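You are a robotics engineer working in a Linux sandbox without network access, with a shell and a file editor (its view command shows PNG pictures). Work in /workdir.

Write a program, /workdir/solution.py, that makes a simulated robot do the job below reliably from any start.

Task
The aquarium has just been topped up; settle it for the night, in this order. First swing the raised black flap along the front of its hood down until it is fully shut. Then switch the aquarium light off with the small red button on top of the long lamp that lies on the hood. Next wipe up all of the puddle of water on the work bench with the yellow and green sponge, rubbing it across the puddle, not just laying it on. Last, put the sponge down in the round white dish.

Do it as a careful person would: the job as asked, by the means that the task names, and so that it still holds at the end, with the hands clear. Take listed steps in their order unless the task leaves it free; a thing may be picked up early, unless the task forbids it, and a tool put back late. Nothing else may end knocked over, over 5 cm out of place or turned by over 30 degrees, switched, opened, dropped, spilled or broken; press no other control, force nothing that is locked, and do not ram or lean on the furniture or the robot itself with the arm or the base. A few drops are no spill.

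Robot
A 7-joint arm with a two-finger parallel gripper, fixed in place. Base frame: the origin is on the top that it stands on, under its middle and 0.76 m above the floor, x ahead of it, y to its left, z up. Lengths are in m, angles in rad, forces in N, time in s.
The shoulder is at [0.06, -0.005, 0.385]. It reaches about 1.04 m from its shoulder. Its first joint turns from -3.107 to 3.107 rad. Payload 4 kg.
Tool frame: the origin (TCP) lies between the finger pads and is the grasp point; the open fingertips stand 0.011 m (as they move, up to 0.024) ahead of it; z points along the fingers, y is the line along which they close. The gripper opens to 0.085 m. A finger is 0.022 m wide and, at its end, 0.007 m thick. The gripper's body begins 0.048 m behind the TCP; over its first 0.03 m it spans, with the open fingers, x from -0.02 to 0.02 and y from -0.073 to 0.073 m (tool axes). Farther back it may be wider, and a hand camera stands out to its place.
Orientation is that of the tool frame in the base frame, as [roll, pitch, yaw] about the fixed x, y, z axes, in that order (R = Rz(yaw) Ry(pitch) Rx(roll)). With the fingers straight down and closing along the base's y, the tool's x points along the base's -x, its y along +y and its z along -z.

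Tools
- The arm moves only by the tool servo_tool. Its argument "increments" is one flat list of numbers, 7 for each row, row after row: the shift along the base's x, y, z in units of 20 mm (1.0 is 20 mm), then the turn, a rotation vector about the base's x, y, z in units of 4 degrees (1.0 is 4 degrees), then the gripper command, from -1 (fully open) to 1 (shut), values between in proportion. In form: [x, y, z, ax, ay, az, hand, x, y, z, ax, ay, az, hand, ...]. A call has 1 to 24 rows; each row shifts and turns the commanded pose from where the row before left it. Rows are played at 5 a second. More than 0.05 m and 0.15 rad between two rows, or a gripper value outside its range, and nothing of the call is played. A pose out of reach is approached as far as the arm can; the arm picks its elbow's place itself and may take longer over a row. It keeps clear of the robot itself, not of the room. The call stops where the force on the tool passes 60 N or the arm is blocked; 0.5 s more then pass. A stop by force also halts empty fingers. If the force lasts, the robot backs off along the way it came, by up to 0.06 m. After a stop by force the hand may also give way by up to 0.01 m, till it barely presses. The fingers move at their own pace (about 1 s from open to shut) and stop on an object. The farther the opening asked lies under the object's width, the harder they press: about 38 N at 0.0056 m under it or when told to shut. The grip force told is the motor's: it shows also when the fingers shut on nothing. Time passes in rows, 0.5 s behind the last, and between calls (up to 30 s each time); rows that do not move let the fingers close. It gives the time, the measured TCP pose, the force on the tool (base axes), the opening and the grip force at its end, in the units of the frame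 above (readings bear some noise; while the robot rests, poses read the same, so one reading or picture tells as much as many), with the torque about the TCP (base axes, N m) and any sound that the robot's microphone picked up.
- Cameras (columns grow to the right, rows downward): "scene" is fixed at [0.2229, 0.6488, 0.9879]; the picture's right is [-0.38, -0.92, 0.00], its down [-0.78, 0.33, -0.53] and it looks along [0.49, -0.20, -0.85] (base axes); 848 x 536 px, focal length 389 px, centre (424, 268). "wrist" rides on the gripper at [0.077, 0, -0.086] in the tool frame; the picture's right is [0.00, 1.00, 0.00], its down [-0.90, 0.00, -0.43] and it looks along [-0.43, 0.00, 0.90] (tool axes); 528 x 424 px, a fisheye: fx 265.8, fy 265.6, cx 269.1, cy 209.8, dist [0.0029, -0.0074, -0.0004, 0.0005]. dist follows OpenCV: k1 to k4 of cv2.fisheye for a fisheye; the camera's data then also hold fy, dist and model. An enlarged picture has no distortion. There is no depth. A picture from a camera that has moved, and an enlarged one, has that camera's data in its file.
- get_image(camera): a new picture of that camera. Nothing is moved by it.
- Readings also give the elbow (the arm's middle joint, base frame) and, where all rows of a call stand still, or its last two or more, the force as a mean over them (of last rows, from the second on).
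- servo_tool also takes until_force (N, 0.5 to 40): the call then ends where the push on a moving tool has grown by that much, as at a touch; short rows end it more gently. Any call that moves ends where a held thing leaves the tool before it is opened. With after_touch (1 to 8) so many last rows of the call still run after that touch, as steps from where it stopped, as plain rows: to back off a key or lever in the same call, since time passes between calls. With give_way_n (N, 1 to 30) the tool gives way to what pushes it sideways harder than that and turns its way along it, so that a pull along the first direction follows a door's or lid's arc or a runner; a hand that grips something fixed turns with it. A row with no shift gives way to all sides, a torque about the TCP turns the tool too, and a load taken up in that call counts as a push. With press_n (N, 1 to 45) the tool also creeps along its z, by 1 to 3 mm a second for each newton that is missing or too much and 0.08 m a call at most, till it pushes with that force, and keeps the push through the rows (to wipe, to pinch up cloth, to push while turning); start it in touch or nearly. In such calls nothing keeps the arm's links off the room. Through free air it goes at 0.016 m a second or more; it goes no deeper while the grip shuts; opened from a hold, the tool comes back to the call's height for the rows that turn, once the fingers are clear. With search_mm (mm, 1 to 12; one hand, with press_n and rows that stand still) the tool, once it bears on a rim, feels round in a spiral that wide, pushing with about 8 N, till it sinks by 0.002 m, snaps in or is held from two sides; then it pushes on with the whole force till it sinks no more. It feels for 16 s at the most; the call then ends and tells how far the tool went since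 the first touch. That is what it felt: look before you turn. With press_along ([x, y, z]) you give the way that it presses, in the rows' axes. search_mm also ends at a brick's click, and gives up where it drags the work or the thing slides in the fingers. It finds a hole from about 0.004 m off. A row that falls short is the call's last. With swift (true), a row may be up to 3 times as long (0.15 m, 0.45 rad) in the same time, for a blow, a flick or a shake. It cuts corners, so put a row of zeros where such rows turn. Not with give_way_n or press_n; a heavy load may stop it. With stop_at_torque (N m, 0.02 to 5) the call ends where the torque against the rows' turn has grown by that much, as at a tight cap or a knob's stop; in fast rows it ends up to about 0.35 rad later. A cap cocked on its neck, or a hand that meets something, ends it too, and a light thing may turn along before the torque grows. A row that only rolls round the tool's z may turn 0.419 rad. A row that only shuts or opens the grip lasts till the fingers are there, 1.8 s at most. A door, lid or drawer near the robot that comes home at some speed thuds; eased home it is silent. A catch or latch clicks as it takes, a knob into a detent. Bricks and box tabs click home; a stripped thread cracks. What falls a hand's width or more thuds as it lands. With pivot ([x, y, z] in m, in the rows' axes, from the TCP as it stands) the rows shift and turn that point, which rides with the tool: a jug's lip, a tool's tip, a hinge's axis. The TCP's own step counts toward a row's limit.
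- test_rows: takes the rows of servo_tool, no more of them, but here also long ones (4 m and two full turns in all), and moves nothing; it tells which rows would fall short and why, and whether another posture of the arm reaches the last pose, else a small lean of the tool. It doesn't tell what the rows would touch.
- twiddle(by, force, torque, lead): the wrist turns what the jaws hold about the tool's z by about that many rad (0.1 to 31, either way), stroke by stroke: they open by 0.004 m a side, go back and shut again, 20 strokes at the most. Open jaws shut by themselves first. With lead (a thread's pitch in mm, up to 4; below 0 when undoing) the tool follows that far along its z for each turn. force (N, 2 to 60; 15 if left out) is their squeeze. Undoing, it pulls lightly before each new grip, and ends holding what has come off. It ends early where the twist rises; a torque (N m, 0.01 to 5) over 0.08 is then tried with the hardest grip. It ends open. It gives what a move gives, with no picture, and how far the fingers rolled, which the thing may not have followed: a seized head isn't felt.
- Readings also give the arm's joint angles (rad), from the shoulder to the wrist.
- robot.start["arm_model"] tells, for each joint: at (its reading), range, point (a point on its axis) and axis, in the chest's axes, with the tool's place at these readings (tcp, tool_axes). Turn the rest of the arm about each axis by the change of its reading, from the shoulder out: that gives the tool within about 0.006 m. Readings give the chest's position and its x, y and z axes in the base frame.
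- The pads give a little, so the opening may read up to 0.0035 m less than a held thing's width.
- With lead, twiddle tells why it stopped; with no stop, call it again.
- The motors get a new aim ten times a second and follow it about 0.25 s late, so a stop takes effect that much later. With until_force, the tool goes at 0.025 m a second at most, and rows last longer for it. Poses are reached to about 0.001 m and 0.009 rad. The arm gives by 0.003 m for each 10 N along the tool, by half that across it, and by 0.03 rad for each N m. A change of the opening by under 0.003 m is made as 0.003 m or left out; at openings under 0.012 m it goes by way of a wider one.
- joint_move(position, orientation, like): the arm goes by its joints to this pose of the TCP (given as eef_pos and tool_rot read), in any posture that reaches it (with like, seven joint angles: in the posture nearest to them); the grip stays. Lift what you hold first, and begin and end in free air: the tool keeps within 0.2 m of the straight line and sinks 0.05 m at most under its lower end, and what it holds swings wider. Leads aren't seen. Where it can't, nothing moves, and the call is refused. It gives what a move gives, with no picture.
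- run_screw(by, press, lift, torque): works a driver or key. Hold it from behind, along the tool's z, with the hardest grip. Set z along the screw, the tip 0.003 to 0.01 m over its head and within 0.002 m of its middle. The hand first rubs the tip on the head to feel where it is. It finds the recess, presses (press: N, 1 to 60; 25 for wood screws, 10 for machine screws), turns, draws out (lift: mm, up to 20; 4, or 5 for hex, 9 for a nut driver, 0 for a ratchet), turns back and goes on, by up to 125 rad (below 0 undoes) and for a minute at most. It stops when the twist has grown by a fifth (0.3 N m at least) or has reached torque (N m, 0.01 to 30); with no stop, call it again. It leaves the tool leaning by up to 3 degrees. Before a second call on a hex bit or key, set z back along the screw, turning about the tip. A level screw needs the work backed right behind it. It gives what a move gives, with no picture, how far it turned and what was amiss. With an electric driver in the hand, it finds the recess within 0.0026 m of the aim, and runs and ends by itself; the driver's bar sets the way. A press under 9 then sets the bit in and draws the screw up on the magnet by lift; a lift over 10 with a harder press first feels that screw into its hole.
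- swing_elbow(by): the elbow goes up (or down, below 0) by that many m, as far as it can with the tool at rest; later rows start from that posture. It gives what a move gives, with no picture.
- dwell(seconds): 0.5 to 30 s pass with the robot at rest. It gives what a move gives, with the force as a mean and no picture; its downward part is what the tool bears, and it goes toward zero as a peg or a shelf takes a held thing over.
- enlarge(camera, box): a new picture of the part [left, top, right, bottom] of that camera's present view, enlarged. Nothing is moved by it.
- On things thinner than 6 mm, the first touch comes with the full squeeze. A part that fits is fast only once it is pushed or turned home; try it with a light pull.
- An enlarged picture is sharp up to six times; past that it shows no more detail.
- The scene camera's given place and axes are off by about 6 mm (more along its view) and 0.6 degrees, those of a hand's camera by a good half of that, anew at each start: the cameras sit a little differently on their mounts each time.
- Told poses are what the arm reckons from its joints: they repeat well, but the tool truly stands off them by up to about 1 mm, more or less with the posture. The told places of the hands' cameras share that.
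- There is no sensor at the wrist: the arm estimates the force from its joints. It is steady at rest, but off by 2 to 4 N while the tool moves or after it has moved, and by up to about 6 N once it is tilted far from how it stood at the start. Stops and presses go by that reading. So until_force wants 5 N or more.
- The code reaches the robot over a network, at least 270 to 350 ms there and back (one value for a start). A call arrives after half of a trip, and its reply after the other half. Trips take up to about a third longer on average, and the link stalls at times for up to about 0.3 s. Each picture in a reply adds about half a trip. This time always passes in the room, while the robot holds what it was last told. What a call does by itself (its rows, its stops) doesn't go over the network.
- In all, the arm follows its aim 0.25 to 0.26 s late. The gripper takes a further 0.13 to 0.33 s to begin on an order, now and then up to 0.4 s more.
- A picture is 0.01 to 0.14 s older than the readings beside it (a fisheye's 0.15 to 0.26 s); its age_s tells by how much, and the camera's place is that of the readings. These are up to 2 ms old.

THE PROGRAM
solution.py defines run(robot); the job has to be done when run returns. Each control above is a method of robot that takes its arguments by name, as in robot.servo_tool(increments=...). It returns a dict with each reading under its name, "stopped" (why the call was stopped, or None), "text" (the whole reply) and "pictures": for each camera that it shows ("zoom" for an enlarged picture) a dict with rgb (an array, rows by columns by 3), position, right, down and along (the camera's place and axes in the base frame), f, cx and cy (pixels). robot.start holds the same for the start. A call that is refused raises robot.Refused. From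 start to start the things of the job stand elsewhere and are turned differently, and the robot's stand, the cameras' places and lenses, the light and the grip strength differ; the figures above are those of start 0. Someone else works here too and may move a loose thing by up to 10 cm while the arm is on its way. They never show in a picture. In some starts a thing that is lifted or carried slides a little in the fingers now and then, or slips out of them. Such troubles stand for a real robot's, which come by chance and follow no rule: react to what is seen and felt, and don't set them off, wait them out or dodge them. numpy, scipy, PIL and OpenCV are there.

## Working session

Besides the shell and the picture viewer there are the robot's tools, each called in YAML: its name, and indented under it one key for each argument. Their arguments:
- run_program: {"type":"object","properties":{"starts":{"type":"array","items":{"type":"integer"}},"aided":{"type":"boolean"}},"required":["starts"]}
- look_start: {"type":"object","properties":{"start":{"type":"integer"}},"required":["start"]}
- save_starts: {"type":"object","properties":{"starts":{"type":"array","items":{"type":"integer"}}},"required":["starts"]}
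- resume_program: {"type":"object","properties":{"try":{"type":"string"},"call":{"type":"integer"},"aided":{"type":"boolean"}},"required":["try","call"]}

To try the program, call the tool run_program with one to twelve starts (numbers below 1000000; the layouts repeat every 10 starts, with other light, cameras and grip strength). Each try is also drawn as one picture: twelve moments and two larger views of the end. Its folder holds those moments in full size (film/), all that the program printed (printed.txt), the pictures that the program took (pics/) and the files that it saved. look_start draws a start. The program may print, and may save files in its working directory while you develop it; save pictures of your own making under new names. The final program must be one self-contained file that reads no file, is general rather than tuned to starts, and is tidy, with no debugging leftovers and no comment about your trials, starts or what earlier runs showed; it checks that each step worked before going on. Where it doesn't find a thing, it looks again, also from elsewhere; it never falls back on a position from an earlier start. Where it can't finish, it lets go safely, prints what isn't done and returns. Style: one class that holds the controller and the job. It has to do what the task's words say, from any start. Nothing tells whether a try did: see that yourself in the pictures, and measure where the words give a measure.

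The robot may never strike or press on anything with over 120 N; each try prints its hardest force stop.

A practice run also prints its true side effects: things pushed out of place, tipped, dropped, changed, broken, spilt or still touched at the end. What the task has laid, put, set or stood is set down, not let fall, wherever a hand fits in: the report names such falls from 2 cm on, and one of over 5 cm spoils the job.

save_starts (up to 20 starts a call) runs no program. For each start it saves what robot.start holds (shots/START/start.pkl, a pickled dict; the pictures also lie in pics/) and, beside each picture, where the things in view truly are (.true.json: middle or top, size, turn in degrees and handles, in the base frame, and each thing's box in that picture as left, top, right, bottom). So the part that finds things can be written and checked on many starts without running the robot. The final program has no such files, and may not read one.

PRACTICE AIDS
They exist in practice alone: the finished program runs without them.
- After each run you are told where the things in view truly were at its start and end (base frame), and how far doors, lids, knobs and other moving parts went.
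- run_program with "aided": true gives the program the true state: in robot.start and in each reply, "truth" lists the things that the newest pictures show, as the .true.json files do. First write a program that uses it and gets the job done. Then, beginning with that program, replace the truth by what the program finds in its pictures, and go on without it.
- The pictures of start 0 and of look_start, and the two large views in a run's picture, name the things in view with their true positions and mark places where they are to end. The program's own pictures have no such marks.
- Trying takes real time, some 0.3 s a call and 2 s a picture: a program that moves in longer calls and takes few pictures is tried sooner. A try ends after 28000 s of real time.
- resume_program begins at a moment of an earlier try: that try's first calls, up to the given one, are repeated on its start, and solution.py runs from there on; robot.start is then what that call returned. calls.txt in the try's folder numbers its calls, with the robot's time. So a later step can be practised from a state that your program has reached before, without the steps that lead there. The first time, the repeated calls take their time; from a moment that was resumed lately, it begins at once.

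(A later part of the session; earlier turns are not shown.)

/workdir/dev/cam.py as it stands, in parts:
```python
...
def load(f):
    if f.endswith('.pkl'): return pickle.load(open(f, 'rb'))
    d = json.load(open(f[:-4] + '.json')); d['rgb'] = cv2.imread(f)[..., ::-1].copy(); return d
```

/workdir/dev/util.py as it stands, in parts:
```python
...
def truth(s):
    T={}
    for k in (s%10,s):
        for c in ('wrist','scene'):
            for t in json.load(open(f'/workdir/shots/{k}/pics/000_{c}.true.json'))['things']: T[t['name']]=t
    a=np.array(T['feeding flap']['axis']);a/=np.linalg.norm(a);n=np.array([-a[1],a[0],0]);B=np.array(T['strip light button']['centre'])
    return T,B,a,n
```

```bash
cd /workdir; cat dev/cam.py dev/util.py dev/mont.py; cat shots/0/pics/*scene*.true.json | head -150
```

```text
import numpy as np, cv2, pickle, json
class View:
    def __init__(s, pic):
        s.rgb = np.asarray(pic['rgb']); s.o = np.array(pic['position'], float)
        s.A = np.array([pic['right'], pic['down'], pic['along']], float)
        s.f = np.array([pic['f'], pic.get('fy', pic['f'])]); s.c = np.array([pic['cx'], pic['cy']])
        s.fish = pic.get('model') == 'fisheye'; s.k = np.array(pic.get('dist', [0] * 4), float)
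    def bend(s, t):
        t2 = t * t; k = s.k
        return t * (1 + t2 * (k[0] + t2 * (k[1] + t2 * (k[2] + t2 * k[3]))))
    def pixel(s, P):
        q = (np.asarray(P, float) - s.o) @ s.A.T
        if s.fish:
            r = np.maximum(np.hypot(q[..., 0], q[..., 1]), 1e-9)
            m = s.bend(np.minimum(np.arctan2(r, q[..., 2]), 1.6)) / r
        else: m = 1 / np.maximum(q[..., 2], 1e-6)
        return q[..., :2] * m[..., None] * s.f + s.c
    def ray(s, uv):
        m = (np.asarray(uv, float) - s.c) / s.f
        if s.fish:
            d = np.maximum(np.linalg.norm(m, axis=-1), 1e-9); t = d.copy()
            for _ in range(6): t = t - (s.bend(t) - d)
            q = np.concatenate([m * (np.sin(t) / d)[..., None], np.cos(t)[..., None]], -1)
        else:
            q = np.concatenate([m, np.ones_like(m[..., :1])], -1); q /= np.linalg.norm(q, axis=-1, keepdims=True)
        return q @ s.A
    def at(s, uv, z):
        d = s.ray(uv); return s.o + d * ((z - s.o[2]) / d[..., 2])[..., None]
    def plan(s, o, ex, ey, w, h, res):
        u, v = np.meshgrid(np.arange(w), np.arange(h))
        P = o + u[..., None] * res * ex + v[..., None] * res * ey
        uv = s.pixel(P).astype(np.float32)
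        return cv2.remap(s.rgb, uv[..., 0], uv[..., 1], cv2.INTER_CUBIC)
def load(f):
    if f.endswith('.pkl'): return pickle.load(open(f, 'rb'))
    d = json.load(open(f[:-4] + '.json')); d['rgb'] = cv2.imread(f)[..., ::-1].copy(); return d
import sys; sys.path.insert(0,'/workdir/dev')
from cam import *; from mont import mont
np.set_printoptions(precision=3,suppress=True,linewidth=200)
UP=np.array([0,0,1.])
def truth(s):
    T={}
    for k in (s%10,s):
        for c in ('wrist','scene'):
            for t in json.load(open(f'/workdir/shots/{k}/pics/000_{c}.true.json'))['things']: T[t['name']]=t
    a=np.array(T['feeding flap']['axis']);a/=np.linalg.norm(a);n=np.array([-a[1],a[0],0]);B=np.array(T['strip light button']['centre'])
    return T,B,a,n
import sys,cv2,numpy as np
def mont(ims,cols,h=None,names=None):
    h=h or ims[0].shape[0]
    ims=[cv2.resize(i,None,fx=h/i.shape[0],fy=h/i.shape[0],interpolation=cv2.INTER_AREA if h<i.shape[0] else cv2.INTER_CUBIC) for i in ims]
    w=max(i.shape[1] for i in ims); out=np.zeros((h*((len(ims)+cols-1)//cols),w*cols,3),np.uint8)
    for k,i in enumerate(ims):
        i=np.ascontiguousarray(i if i.ndim==3 else np.dstack([i]*3))
        if names: cv2.putText(i,str(names[k]),(4,16),0,.5,(0,255,255),1)
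        out[k//cols*h:k//cols*h+i.shape[0],k%cols*w:k%cols*w+i.shape[1]]=i[:h]
    return out
if __name__=='__main__':
    f=sys.argv[4:]
    cv2.imwrite(sys.argv[1],mont([cv2.imread(x) for x in f],int(sys.argv[2]),int(sys.argv[3]),['/'.join(x.split('/')[-3:]).replace('runs/','').replace('pics/','') for x in f]))
{"time_s": 0.0, "things": [{"name": "feeding flap", "centre": [0.876, 0.365, 0.373], "handles": [[0.876, 0.369, 0.414]], "moves": "turns", "axis": [0.71, 0.71, 0.0], "pivot": [0.881, 0.364, 0.333], "now": 85.0, "shut_open": [0.0, 100.0], "box": [344, 113, 524, 185]}, {"name": "strip light button", "centre": [0.814, 0.192, 0.385], "handles": [[0.814, 0.192, 0.388]], "moves": "slides", "axis": [0.0, 0.0, -1.0], "now": -0.0, "shut_open": [0.0, 0.003], "box": [505, 137, 514, 144]}, {"name": "sponge", "centre": [0.391, -0.08, 0.016], "corners": [[0.445, -0.074, 0.003], [0.406, -0.028, 0.003], [0.338, -0.086, 0.017], [0.376, -0.132, 0.003]], "top_z": 0.032, "box": [626, 301, 670, 337]}, {"name": "plastic dish", "centre": [0.502, -0.163, 0.025], "size": [0.132, 0.129, 0.051], "yaw": -135.0, "tilt": 0, "foot_top_z": [0.0, 0.051], "box": [625, 252, 675, 294]}, {"name": "red goldfish", "centre": [0.74, 0.272, 0.302], "size": [0.068, 0.023, 0.03], "yaw": 49.0, "tilt": 0, "foot_top_z": [0.287, 0.317], "box": [476, 190, 503, 201]}]}
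```

```bash
cd /workdir; for r in runs/010_start3 runs/010_start5 runs/010_start17 runs/011_start2 runs/011_start24; do echo $r; ls $r/pics | grep png | tail -5 | tr '\n' ' '; echo; done; cat runs/011_start2/printed.txt | cut -c1-220 | tail -30; cat runs/011_start2/calls.txt | tail -12 | cut -c1-200
```

```text
runs/010_start3
028_wrist.png 031_wrist.png 033_wrist.png 034_wrist.png 037_wrist.png 
runs/010_start5
028_wrist.png 031_wrist.png 033_wrist.png 034_wrist.png 037_wrist.png 
runs/010_start17
028_wrist.png 031_wrist.png 033_wrist.png 034_wrist.png 037_wrist.png 
runs/011_start2
057_wrist.png 059_wrist.png 062_wrist.png 063_wrist.png 065_wrist.png 
runs/011_start24
057_wrist.png 059_wrist.png 062_wrist.png 063_wrist.png 065_wrist.png 
servo 9 {'until_force': 15} t 34.9 p [0.6997, -0.2807, 0.3708] F [-0.8, 1.7, -1.3] gap 0.0248 0.5 q [ 0.55  0.95  1.12  1.71  1.15  0.14 -0.81]  []
   flap [20.5]
servo 10 {'until_force': 7} t 38.6 p [0.7, -0.2828, 0.353] F [-1.3, 2.0, -0.5] gap 0.0253 0.2 q [ 0.56  1.01  1.15  1.72  1.14  0.11 -0.86]  []
   flap [7.7]
drop -0.01861747057845492
servo 5 {} t 41.4 p [0.7, -0.2745, 0.353] F [-0.9, 2.0, -2.0] gap 0.0248 0.2 q [ 0.58  1.02  1.16  1.73  1.14  0.1  -0.86]  []
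   flap [5.0]
servo 5 {} t 43.7 p [0.7001, -0.2662, 0.3529] F [-1.8, 2.1, -0.6] gap 0.0248 0.1 q [ 0.58  0.98  1.12  1.72  1.13  0.14 -0.83]  ['heard: thud']
   flap [-0.0]
servo 5 {} t 46.2 p [0.6998, -0.2583, 0.3527] F [0.8, 1.7, -1.5] gap 0.0248 0.1 q [ 0.59  0.99  1.11  1.72  1.12  0.18 -0.83]  []
   flap [-0.0]
servo 5 {} t 48.5 p [0.6995, -0.2506, 0.3525] F [-0.7, 0.7, -1.0] gap 0.0248 0.1 q [ 0.61  0.99  1.12  1.73  1.12  0.18 -0.84]  []
   flap [-0.0]
servo 1 {} t 50.0 p [0.6989, -0.2306, 0.353] F [0.0, 3.4, -0.8] gap 0.0248 0.0 q [ 0.62  0.94  1.04  1.72  1.09  0.27 -0.79]  []
servo 2 {} t 51.2 p [0.6994, -0.23, 0.4232] F [0.2, 0.6, -0.8] gap 0.0248 0.2 q [ 0.59  0.76  0.96  1.67  1.06  0.4  -0.58]  []
servo 9 {} t 54.6 p [0.7081, -0.305, 0.4095] F [-0.9, 0.2, -0.2] gap 0.0 24.4 q [-0.73  0.66 -0.32  1.12 -0.13  0.85  0.59]  []
servo 1 {} t 56.4 p [0.7075, -0.3063, 0.3774] F [0.9, 1.1, -1.0] gap 0.0 24.6 q [-0.75  0.69 -0.34  1.17 -0.14  0.78  0.63]  []
servo 10 {'until_force': 8} t 59.0 p [0.7071, -0.3065, 0.36] F [-0.6, 1.4, 1.5] gap 0.0 24.0 q [-0.74  0.7  -0.32  1.21 -0.14  0.74  0.63] stopped in row 9: the force on the tool changed by as much a []
flap height -0.0514
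servo 3 {} t 60.4 p [0.7067, -0.3061, 0.439] F [-0.1, 0.4, -1.1] gap 0.0 24.1 q [-0.72  0.65 -0.3   1.03 -0.13  0.95  0.57]  []
servo 6 {} t 62.6 p [0.512, -0.336, 0.5076] F [-0.4, 1.8, -0.9] gap 0.0851 0.2 q [-1.3   0.3  -0.49  1.48 -0.5   0.95  1.07]  []
servo 6 {} t 65.2 p [0.7085, -0.4357, 0.45] F [-1.1, -0.1, -0.6] gap 0.0 24.0 q [-0.81  0.93 -0.27  0.44 -0.17  1.31  0.7 ]  []
servo 1 {} t 66.3 p [0.7068, -0.4363, 0.4274] F [-0.5, 0.3, -0.3] gap 0.0 24.0 q [-0.82  0.9  -0.27  0.58 -0.17  1.2   0.72]  []
servo 11 {'until_force': 10} t 69.4 p [0.7071, -0.4356, 0.4117] F [-0.2, 1.1, 3.1] gap 0.0 20.0 q [-0.83  0.9  -0.28  0.64 -0.18  1.14  0.74] stopped in row 11: the force on the tool changed by as much  ['heard: click']
button height 0.00030000000000002247
servo 1 {} t 70.4 p [0.707, -0.4348, 0.4484] F [0.4, 1.0, -0.3] gap 0.0 24.5 q [-0.81  0.93 -0.27  0.46 -0.17  1.3   0.7 ]  []
servo 6 {} t 72.7 p [0.5121, -0.3364, 0.5079] F [0.5, 0.7, 0.2] gap 0.0848 0.1 q [-1.3   0.29 -0.48  1.48 -0.51  0.95  1.08]  []
servo 7 {} t 75.4 p [0.4159, -0.186, 0.4494] F [-0.2, -3.0, -1.2] gap 0.0848 0.0 q [-0.81  0.16 -0.39  1.56  0.07  1.33 -0.06]  []
servo 8 {} t 78.4 p [0.2572, -0.2431, 0.2199] F [1.2, -0.1, -0.1] gap 0.0848 0.1 q [-1.07  0.33 -0.2   2.19  0.09  0.64 -0.08]  []
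servo 4 {} t 81.1 p [0.1595, -0.2098, 0.1161] F [0.1, -1.5, 0.4] gap 0.0848 0.0 q [-1.19  0.64 -0.09  2.31  0.12  0.46 -0.12]  []
43 66.3 s servo_tool
44 69.4 s servo_tool
45 70.4 s servo_tool
46 72.7 s servo_tool
47 73.0 s get_image
48 75.4 s servo_tool
49 75.7 s get_image
50 78.4 s servo_tool
51 78.7 s get_image
52 79.2 s get_image
53 81.1 s servo_tool
54 81.5 s get_image
```

```bash
cd /workdir; python3 dev/mont.py v/m.png 3 424 runs/010_start3/pics/0{31,33,37}_wrist.png runs/010_start17/pics/0{31,33,37}_wrist.png runs/011_start2/pics/0{59,62,65}_wrist.png; ls runs/011_start2 runs/011_start2/pics | tr '\n' ' '; cat runs/011_start2/pics/062_wrist.json
```

```text
runs/011_start2: calls.txt film film.png pics printed.txt solution.py  runs/011_start2/pics: 000_scene.json 000_scene.png 000_wrist.json 000_wrist.png 003_wrist.json 003_wrist.png 005_wrist.json 005_wrist.png 006_wrist.json 006_wrist.png 009_wrist.json 009_wrist.png 011_wrist.json 011_wrist.png 018_wrist.json 018_wrist.png 021_wrist.json 021_wrist.png 024_wrist.json 024_wrist.png 026_wrist.json 026_wrist.png 027_scene.json 027_scene.png 029_wrist.json 029_wrist.png 030_scene.json 030_scene.png 032_wrist.json 032_wrist.png 034_wrist.json 034_wrist.png 037_wrist.json 037_wrist.png 039_wrist.json 039_wrist.png 049_wrist.json 049_wrist.png 057_wrist.json 057_wrist.png 059_wrist.json 059_wrist.png 062_wrist.json 062_wrist.png 063_wrist.json 063_wrist.png 065_wrist.json 065_wrist.png {"position": [0.3055, -0.303, 0.3051], "right": [-0.7663, -0.6425, -0.0085], "down": [-0.5809, 0.6869, 0.4366], "along": [-0.2747, 0.3394, -0.8996], "f": 265.8, "cx": 269.1, "cy": 209.8, "fy": 265.6, "dist": [0.0029, -0.0074, -0.0004, 0.0005], "model": "fisheye", "age_s": 0.187}
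```

View /workdir/v/m.png

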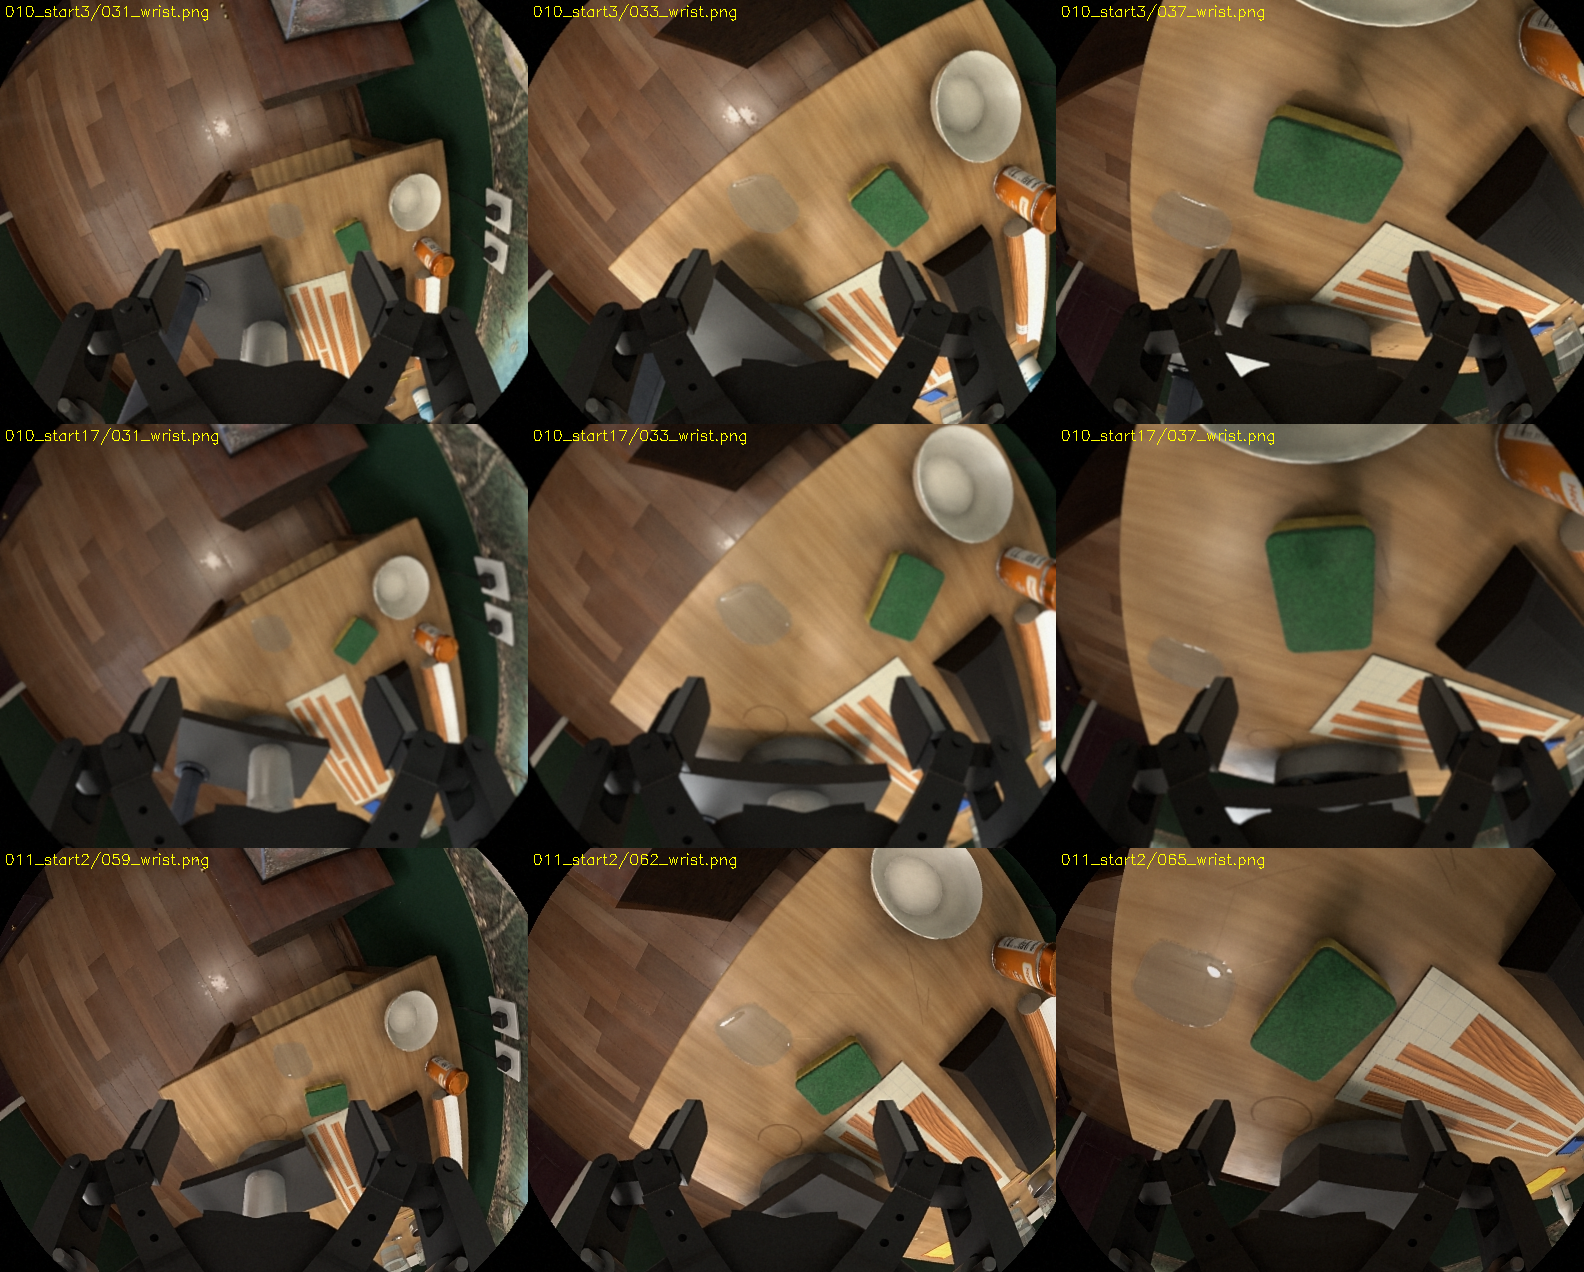

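```bash
cd /workdir; cat > dev/t7.py <<'E'
from util import *
for s in range(10):
    T,B,a,n=truth(s)
    sp=T.get('sponge'); d=T.get('plastic dish')
    st=pickle.load(open(f'/workdir/shots/{s}/start.pkl','rb'))
    c=np.array(sp['corners'])
    e1=c[1]-c[0]; e2=c[2]-c[1]; L=e1 if np.linalg.norm(e1)>np.linalg.norm(e2) else e2
    P=B+a*-0.44+n*0.26
    print(s,'a',round(np.degrees(np.arctan2(a[1],a[0]))),'sp',np.array(sp['centre']),'yaw',round(np.degrees(np.arctan2(L[1],L[0]))%180),'r',round(np.hypot(sp['centre'][0]-.06,sp['centre'][1]),3),'az',round(np.degrees(np.arctan2(sp['centre'][1],sp['centre'][0]-.06))),'dish',np.array(d['centre']),'pud',P[:2])
print(st['arm_model']); print(st.keys())
E
cd dev; python3 t7.py; cat base.py | head -80
```

```text
0 a 45 sp [ 0.391 -0.08   0.016] yaw 40 r 0.341 az -14 dish [ 0.502 -0.163  0.025] pud [0.319 0.065]
1 a 45 sp [ 0.397 -0.086  0.016] yaw 34 r 0.348 az -14 dish [ 0.502 -0.163  0.025] pud [0.319 0.065]
2 a 0 sp [ 0.159 -0.21   0.016] yaw 78 r 0.232 az -65 dish [ 0.251 -0.452  0.025] pud [ 0.271 -0.18 ]
3 a 90 sp [0.312 0.132 0.016] yaw 100 r 0.284 az 28 dish [0.47  0.19  0.025] pud [0.18  0.221]
4 a 0 sp [ 0.175 -0.314  0.016] yaw 17 r 0.334 az -70 dish [ 0.297 -0.469  0.025] pud [ 0.271 -0.18 ]
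5 a 45 sp [ 0.357 -0.112  0.016] yaw 2 r 0.317 az -21 dish [ 0.502 -0.163  0.025] pud [0.319 0.065]
6 a 45 sp [ 0.346 -0.097  0.016] yaw 93 r 0.302 az -19 dish [ 0.493 -0.162  0.025] pud [0.319 0.065]
7 a 45 sp [ 0.358 -0.113  0.016] yaw 164 r 0.319 az -21 dish [ 0.502 -0.163  0.025] pud [0.319 0.065]
8 a 0 sp [ 0.191 -0.294  0.016] yaw 86 r 0.322 az -66 dish [ 0.281 -0.463  0.025] pud [ 0.271 -0.18 ]
9 a 90 sp [0.336 0.159 0.016] yaw 8 r 0.319 az 30 dish [0.47  0.19  0.025] pud [0.18  0.221]
{'at': [0.92817, 0.11449, 0.01833, 1.0451, -0.00227, 1.98095, 2.23088], 'range': [[-3.05433, 3.05433], [-2.19911, 2.19911], [-3.05433, 3.05433], [0.03491, 2.53073], [-3.05433, 3.05433], [-2.04204, 2.04204], [-3.05433, 3.05433]], 'point': [[0.06, 0.0, -0.1283], [0.0643, -0.0032, 0.0], [0.0838, 0.0122, 0.209], [0.0932, 0.0353, 0.418], [0.2053, 0.1902, 0.5013], [0.2647, 0.267, 0.5437], [0.2646, 0.2672, 0.3762]], 'axis': [[0.0, 0.0, 1.0], [-0.8005, 0.5994, 0.0], [-0.0684, -0.0914, -0.9935], [-0.7895, 0.6138, -0.0021], [-0.562, -0.7241, -0.3998], [-0.79, 0.6131, -0.0001], [-0.0007, -0.0008, 1.0]], 'slides': [False, False, False, False, False, False, False], 'tcp': [0.2647, 0.2673, 0.2342], 'tool_axes': [[-1.0, 0.0, -0.0007], [0.0, 1.0, 0.0008], [0.0007, 0.0008, -1.0]]}
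dict_keys(['stopped', 'text', 'clock', 'eef_pos', 'tool_rot', 'ft_force', 'moment', 'finger_gap', 'grip_force', 'joint angles', 'elbow', 'chest position', 'chest axes', 'pictures', 'arm_model'])
import numpy as np, cv2, pickle
from scipy.spatial.transform import Rotation as Rot
np.set_printoptions(precision=4, suppress=True, linewidth=200)
UP = np.array([0., 0., 1.])
def unit(v):
    v = np.asarray(v, float); return v / np.linalg.norm(v)
def frame(z, x):
    z = unit(z); x = unit(x - z * (x @ z)); return np.column_stack([x, np.cross(z, x), z])
class Base:
    def __init__(s, robot):
        s.r = robot; s.st = robot.start; s.grip = -1.0; s.n = 0
        s.model = robot.start.get('arm_model')
    @property
    def p(s): return np.array(s.st['eef_pos'], float)
    @property
    def R(s): return Rot.from_euler('xyz', s.st['tool_rot']).as_matrix()
    def show(s, tag=''):
        t = s.st
        print(tag, 't', t['clock'], 'p', t['eef_pos'], 'F', t['ft_force'], 'M', t['moment'], 'gap', t['finger_gap'], t['grip_force'], 'q', t['joint angles'], 'el', t['elbow'], 'stop', t['stopped'])
    def play(s, rows, **kw):
        s.st = s.r.servo_tool(increments=[float(v) for r in rows for v in r], **kw); return s.st
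    def rows(s, p, R, step=0.04, turn=0.14, p0=None, R0=None):
        p0 = s.p if p0 is None else p0; R0 = s.R if R0 is None else R0
        d = p - p0; w = Rot.from_matrix(R @ R0.T).as_rotvec()
        n = max(1, int(np.ceil(max(np.linalg.norm(d) / step, np.linalg.norm(w) / turn))))
        return [[*(d / n / 0.02), *(np.degrees(w) / n / 4), s.grip]] * n
    def move(s, p, R=None, step=0.04, **kw):
        R = s.R if R is None else R
        rows = s.rows(np.asarray(p, float), R, step)
        for i in range(0, len(rows), 24):
            s.play(rows[i:i + 24], **kw)
            if s.st['stopped']: break
        return s.st
    def roll(s, a):
        z = s.R[:, 2]; n = int(np.ceil(abs(a) / 0.3))
        if n: s.play([[0, 0, 0, *(z * np.degrees(a) / n / 4), s.grip]] * n)
    def hand(s, g):
        s.grip = g; s.play([[0] * 6 + [g]] * 2)
    def pic(s, name, cam='wrist', box=None):
        r = s.r.get_image(camera=cam) if box is None else s.r.enlarge(camera=cam, box=box)
        pic = r['pictures'][cam if box is None else 'zoom']
        pickle.dump(pic, open(f'{name}.pkl', 'wb'))
        cv2.imwrite(f'{name}.png', pic['rgb'][..., ::-1])
        return pic
    def truth(s):
        return {t['name']: t for t in s.r.start['truth']}
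```

```bash
cd /workdir; cat dev/ex3.py; cat runs/006_start0/printed.txt | cut -c1-260; ls runs/006_start0
```

```text
def run(robot):
    b = Base(robot); T = b.truth()
    B = np.array(T['strip light button']['centre']); a = unit(T['feeding flap']['axis']); n = np.cross(UP, a)
    H = lambda x, y, z: np.array([*(B + a * x + n * y)[:2], z])
    out = unit([B[0] - 0.06, B[1], 0])
    b.roll(b.st['joint angles'][6])
    c = np.array(T['sponge']['corners']); S = np.array(T['sponge']['centre'])
    e = np.roll(c, 1, 0) - c; e[:, 2] = 0; L = unit(e[np.argmax(np.linalg.norm(e, axis=1))])
    if L @ (S - [0.06, 0, 0]) < 0: L = -L
    t = np.radians(15)
    def lean(d): return frame(-d * np.sin(t) - UP * np.cos(t), d)
    b.move(np.array([0.06, 0, 0]) + out * 0.33 + UP * 0.25, lean(out)); b.show('hub2'); b.pic('hub2')
    b.move([S[0], S[1], 0.12], lean(L)); b.show('over'); b.pic('over')
    b.move([S[0], S[1], 0.07], lean(L)); b.show('over'); b.pic('over2')
    b.move([S[0], S[1], 0.03], lean(L), until_force=8); b.show('down'); b.pic('down')
    for g in (-0.3, -0.2, -0.1, 0.1):
        b.hand(g); b.show(f'g{g}')
    b.pic('held'); b.pic('held_s', 'scene', [560, 230, 760, 400])
    b.move([S[0], S[1], 0.08], lean(L)); b.show('up'); b.pic('up')
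    P = H(-0.44, 0.26, 0); d = unit(P - [0.06, 0, 0]); y = np.cross(UP, d)
    b.move(P - y * 0.08 + UP * 0.06, lean(d)); b.show('pre'); b.pic('pre')
    b.move(b.p - UP * 0.045, lean(d), until_force=6); b.show('touch')
    b.play([[0] * 6 + [b.grip]] * 5, press_n=8, press_along=[0, 0, -1]); b.show('press'); print(b.st['text'])
    b.pic('press_s', 'scene', [560, 290, 720, 420]); b.pic('press')
    b.play([[*(y * 0.5), 0, 0, 0, b.grip]] * 16, press_n=8, press_along=[0, 0, -1]); b.show('wiped'); print(b.st['text'])
    b.pic('w1_s', 'scene', [560, 290, 720, 420])
    b.move(b.p + UP * 0.04); b.move(P - d * 0.0 + UP * 0.2, lean(d)); b.show('look'); b.pic('look'); b.pic('w2_s', 'scene', [560, 290, 720, 420])
hub2 t 5.9 p [0.3793, 0.081, 0.2505] F [-0.6, -2.1, 0.3] M [0.32, -0.16, -0.08] gap 0.0851 0.1 q [0.623, 0.473, 0.518, 1.895, -0.213, 1.101, 0.257] el [0.221, 0.1078, 0.758] stop None
over t 8.7 p [0.3912, -0.0797, 0.1199] F [0.0, 0.3, 0.6] M [-0.17, 0.1, 0.08] gap 0.0851 0.0 q [0.206, 0.723, 0.401, 2.051, -0.127, 0.597, 0.932] el [0.335, 0.052, 0.699] stop None
over t 10.6 p [0.3904, -0.08, 0.0697] F [1.4, -0.1, -0.2] M [-0.09, 0.08, -0.06] gap 0.0851 0.0 q [0.169, 0.843, 0.346, 2.054, -0.159, 0.469, 0.934] el [0.3721, 0.0469, 0.663] stop None
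down t 13.6 p [0.391, -0.0801, 0.0296] F [1.0, 0.3, 1.1] M [0.0, 0.07, 0.09] gap 0.0851 0.0 q [0.141, 0.942, 0.304, 2.042, -0.173, 0.377, 0.935] el [0.399, 0.042, 0.63] stop None
g-0.3 t 16.0 p [0.3916, -0.0798, 0.031] F [1.9, 0.4, 3.2] M [0.1, 0.08, 0.1] gap 0.0563 4.3 q [0.141, 0.939, 0.304, 2.042, -0.173, 0.379, 0.935] el [0.3978, 0.042, 0.632] stop None
g-0.2 t 18.1 p [0.3915, -0.0794, 0.0322] F [-0.6, 1.1, 3.0] M [-0.11, -0.26, 0.1] gap 0.0458 4.8 q [0.143, 0.937, 0.305, 2.044, -0.173, 0.38, 0.934] el [0.3969, 0.043, 0.6332] stop None
g-0.1 t 20.1 p [0.3917, -0.0798, 0.031] F [1.5, 0.7, 3.9] M [-0.24, 0.12, 0.04] gap 0.0473 6.9 q [0.143, 0.939, 0.305, 2.04, -0.173, 0.38, 0.934] el [0.398, 0.0431, 0.6321] stop None
g0.1 t 21.8 p [0.3915, -0.0793, 0.0324] F [2.2, -1.6, 5.2] M [0.09, -0.07, -0.08] gap 0.0399 9.6 q [0.143, 0.937, 0.305, 2.044, -0.173, 0.38, 0.932] el [0.397, 0.043, 0.6331] stop None
up t 24.2 p [0.3904, -0.0804, 0.0778] F [1.0, -1.3, -0.2] M [0.22, 0.16, 0.01] gap 0.0392 6.7 q [0.166, 0.82, 0.344, 2.059, -0.134, 0.482, 0.925] el [0.3659, 0.045, 0.67] stop None
pre t 26.6 p [0.3386, -0.013, 0.0604] F [1.2, -0.6, -0.3] M [0.2, -0.06, 0.08] gap 0.0392 7.0 q [0.246, 0.843, 0.323, 2.175, -0.424, 0.445, 0.656] el [0.3682, 0.072, 0.6629] stop None
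touch t 29.5 p [0.3389, -0.0136, 0.034] F [-0.2, -0.4, 5.2] M [0.06, -0.16, -0.02] gap 0.0395 8.6 q [0.208, 0.913, 0.272, 2.164, -0.447, 0.377, 0.672] el [0.3879, 0.063, 0.6408] stop stopped in row 2: the force on the tool changed by as much as was asked; the 
press t 31.4 p [0.3389, -0.0137, 0.0328] F [-0.1, -0.3, 5.2] M [-0.04, 0.01, 0.06] gap 0.0395 8.6 q [0.206, 0.916, 0.271, 2.162, -0.449, 0.375, 0.672] el [0.3892, 0.063, 0.64] stop None
clock: 31.4
eef_pos: [0.3389, -0.0137, 0.0328]
tool_rot: [-3.136, 0.26, 0.243]
ft_force: [-0.1, -0.3, 5.2]
mean force: [-0.24, -0.64, 5.37]
moment: [-0.04, 0.01, 0.06]
finger_gap: 0.0395
grip_force: 8.6
joint angles: [0.206, 0.916, 0.271, 2.162, -0.449, 0.375, 0.672]
elbow: [0.3892, 0.063, 0.64]
joints allow a turn about the tool's z of: [4.538, -4.014]
chest position: [-0.0, 0.0001, 0.3849]
chest axes: [[1.0, 0.0, 0.0001], [0.0, 1.0, 0.0], [-0.0001, 0.0, 1.0]]
wiped t 36.5 p [0.3008, 0.1394, 0.029] F [2.4, -6.6, 7.6] M [-0.03, -0.02, 0.01] gap 0.0399 9.7 q [0.607, 0.92, 0.199, 2.162, -0.586, 0.389, 0.354] el [0.3389, 0.1871, 0.639] stop None
clock: 36.5
eef_pos: [0.3008, 0.1394, 0.029]
tool_rot: [3.138, 0.26, 0.239]
ft_force: [2.4, -6.6, 7.6]
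moment: [-0.03, -0.02, 0.01]
finger_gap: 0.0399
grip_force: 9.7
joint angles: [0.607, 0.92, 0.199, 2.162, -0.586, 0.389, 0.354]
elbow: [0.3389, 0.1871, 0.639]
joints allow a turn about the tool's z of: [4.014, -4.538]
chest position: [-0.0, 0.0001, 0.3849]
chest axes: [[1.0, 0.0, 0.0001], [0.0, 1.0, 0.0], [-0.0001, 0.0, 1.0]]
look t 40.0 p [0.318, 0.0643, 0.2007] F [1.9, 0.4, -0.3] M [-0.02, 0.21, 0.0] gap 0.0392 7.1 q [0.597, 0.463, 0.478, 2.155, -0.244, 0.85, 0.3] el [0.2211, 0.102, 0.7602] stop None
calls.txt
down.pkl
down.png
film
film.png
held.pkl
held.png
held_s.pkl
held_s.png
hub2.pkl
hub2.png
look.pkl
look.png
over.pkl
over.png
over2.pkl
over2.png
pics
pre.pkl
pre.png
press.pkl
press.png
press_s.pkl
press_s.png
printed.txt
solution.py
up.pkl
up.png
w1_s.pkl
w1_s.png
w2_s.pkl
w2_s.png
```

```bash
cd /workdir; python3 dev/mont.py v/m.png 3 424 runs/006_start0/{over,down,held,up,press,look}.png
```

```text
(no output)
```

View /workdir/v/m.png

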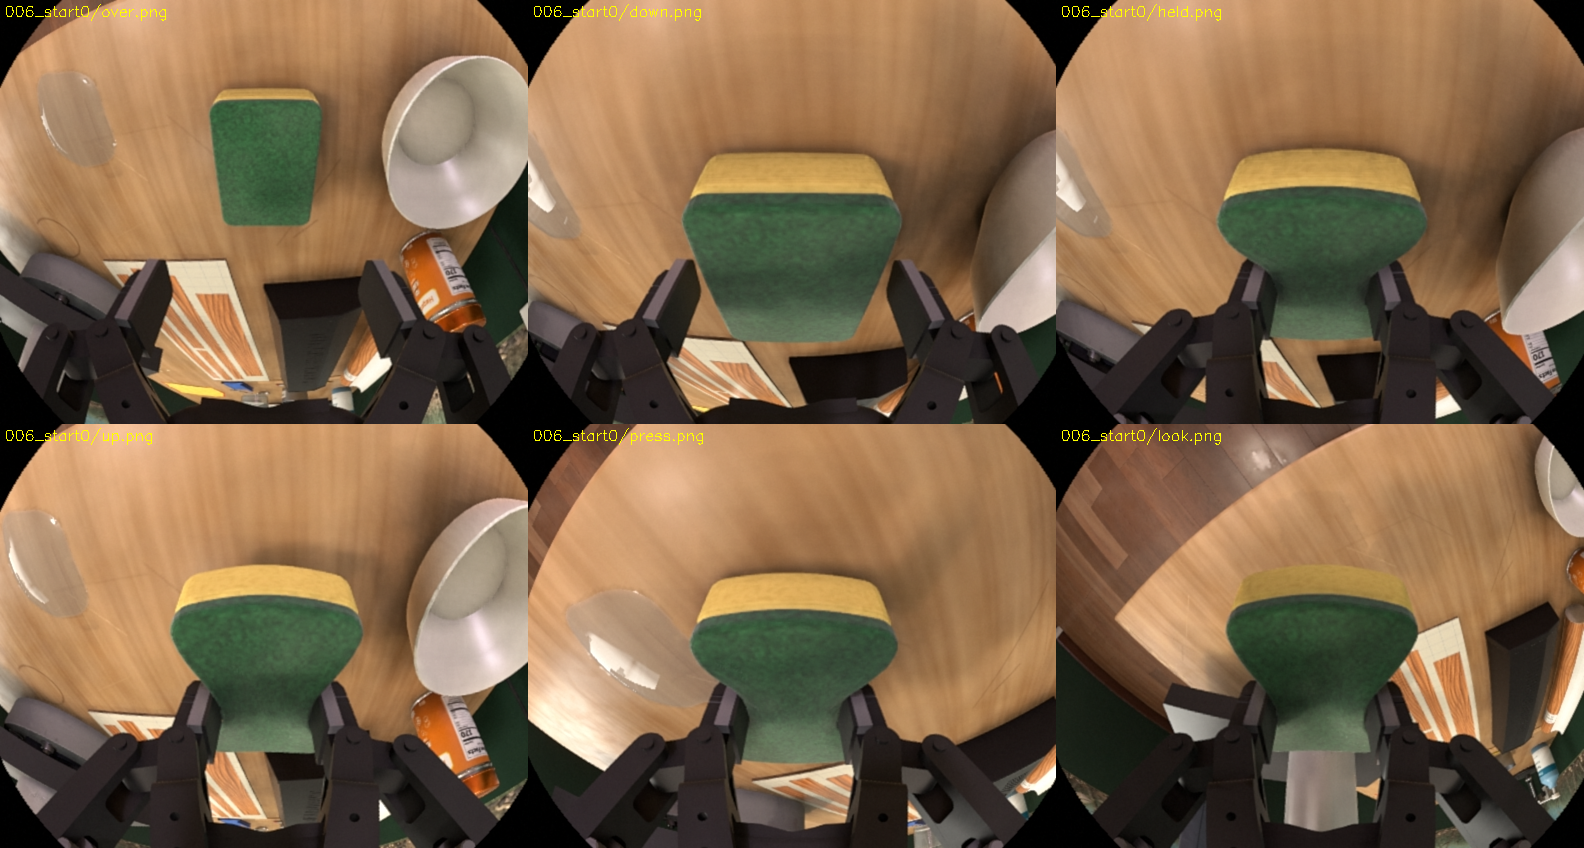

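```bash
cd /workdir; python3 dev/mont.py v/m.png 3 424 runs/011_start2/pics/0{09,49,57}_wrist.png runs/011_start24/pics/0{09,49,57}_wrist.png
```

```text
(no output)
```

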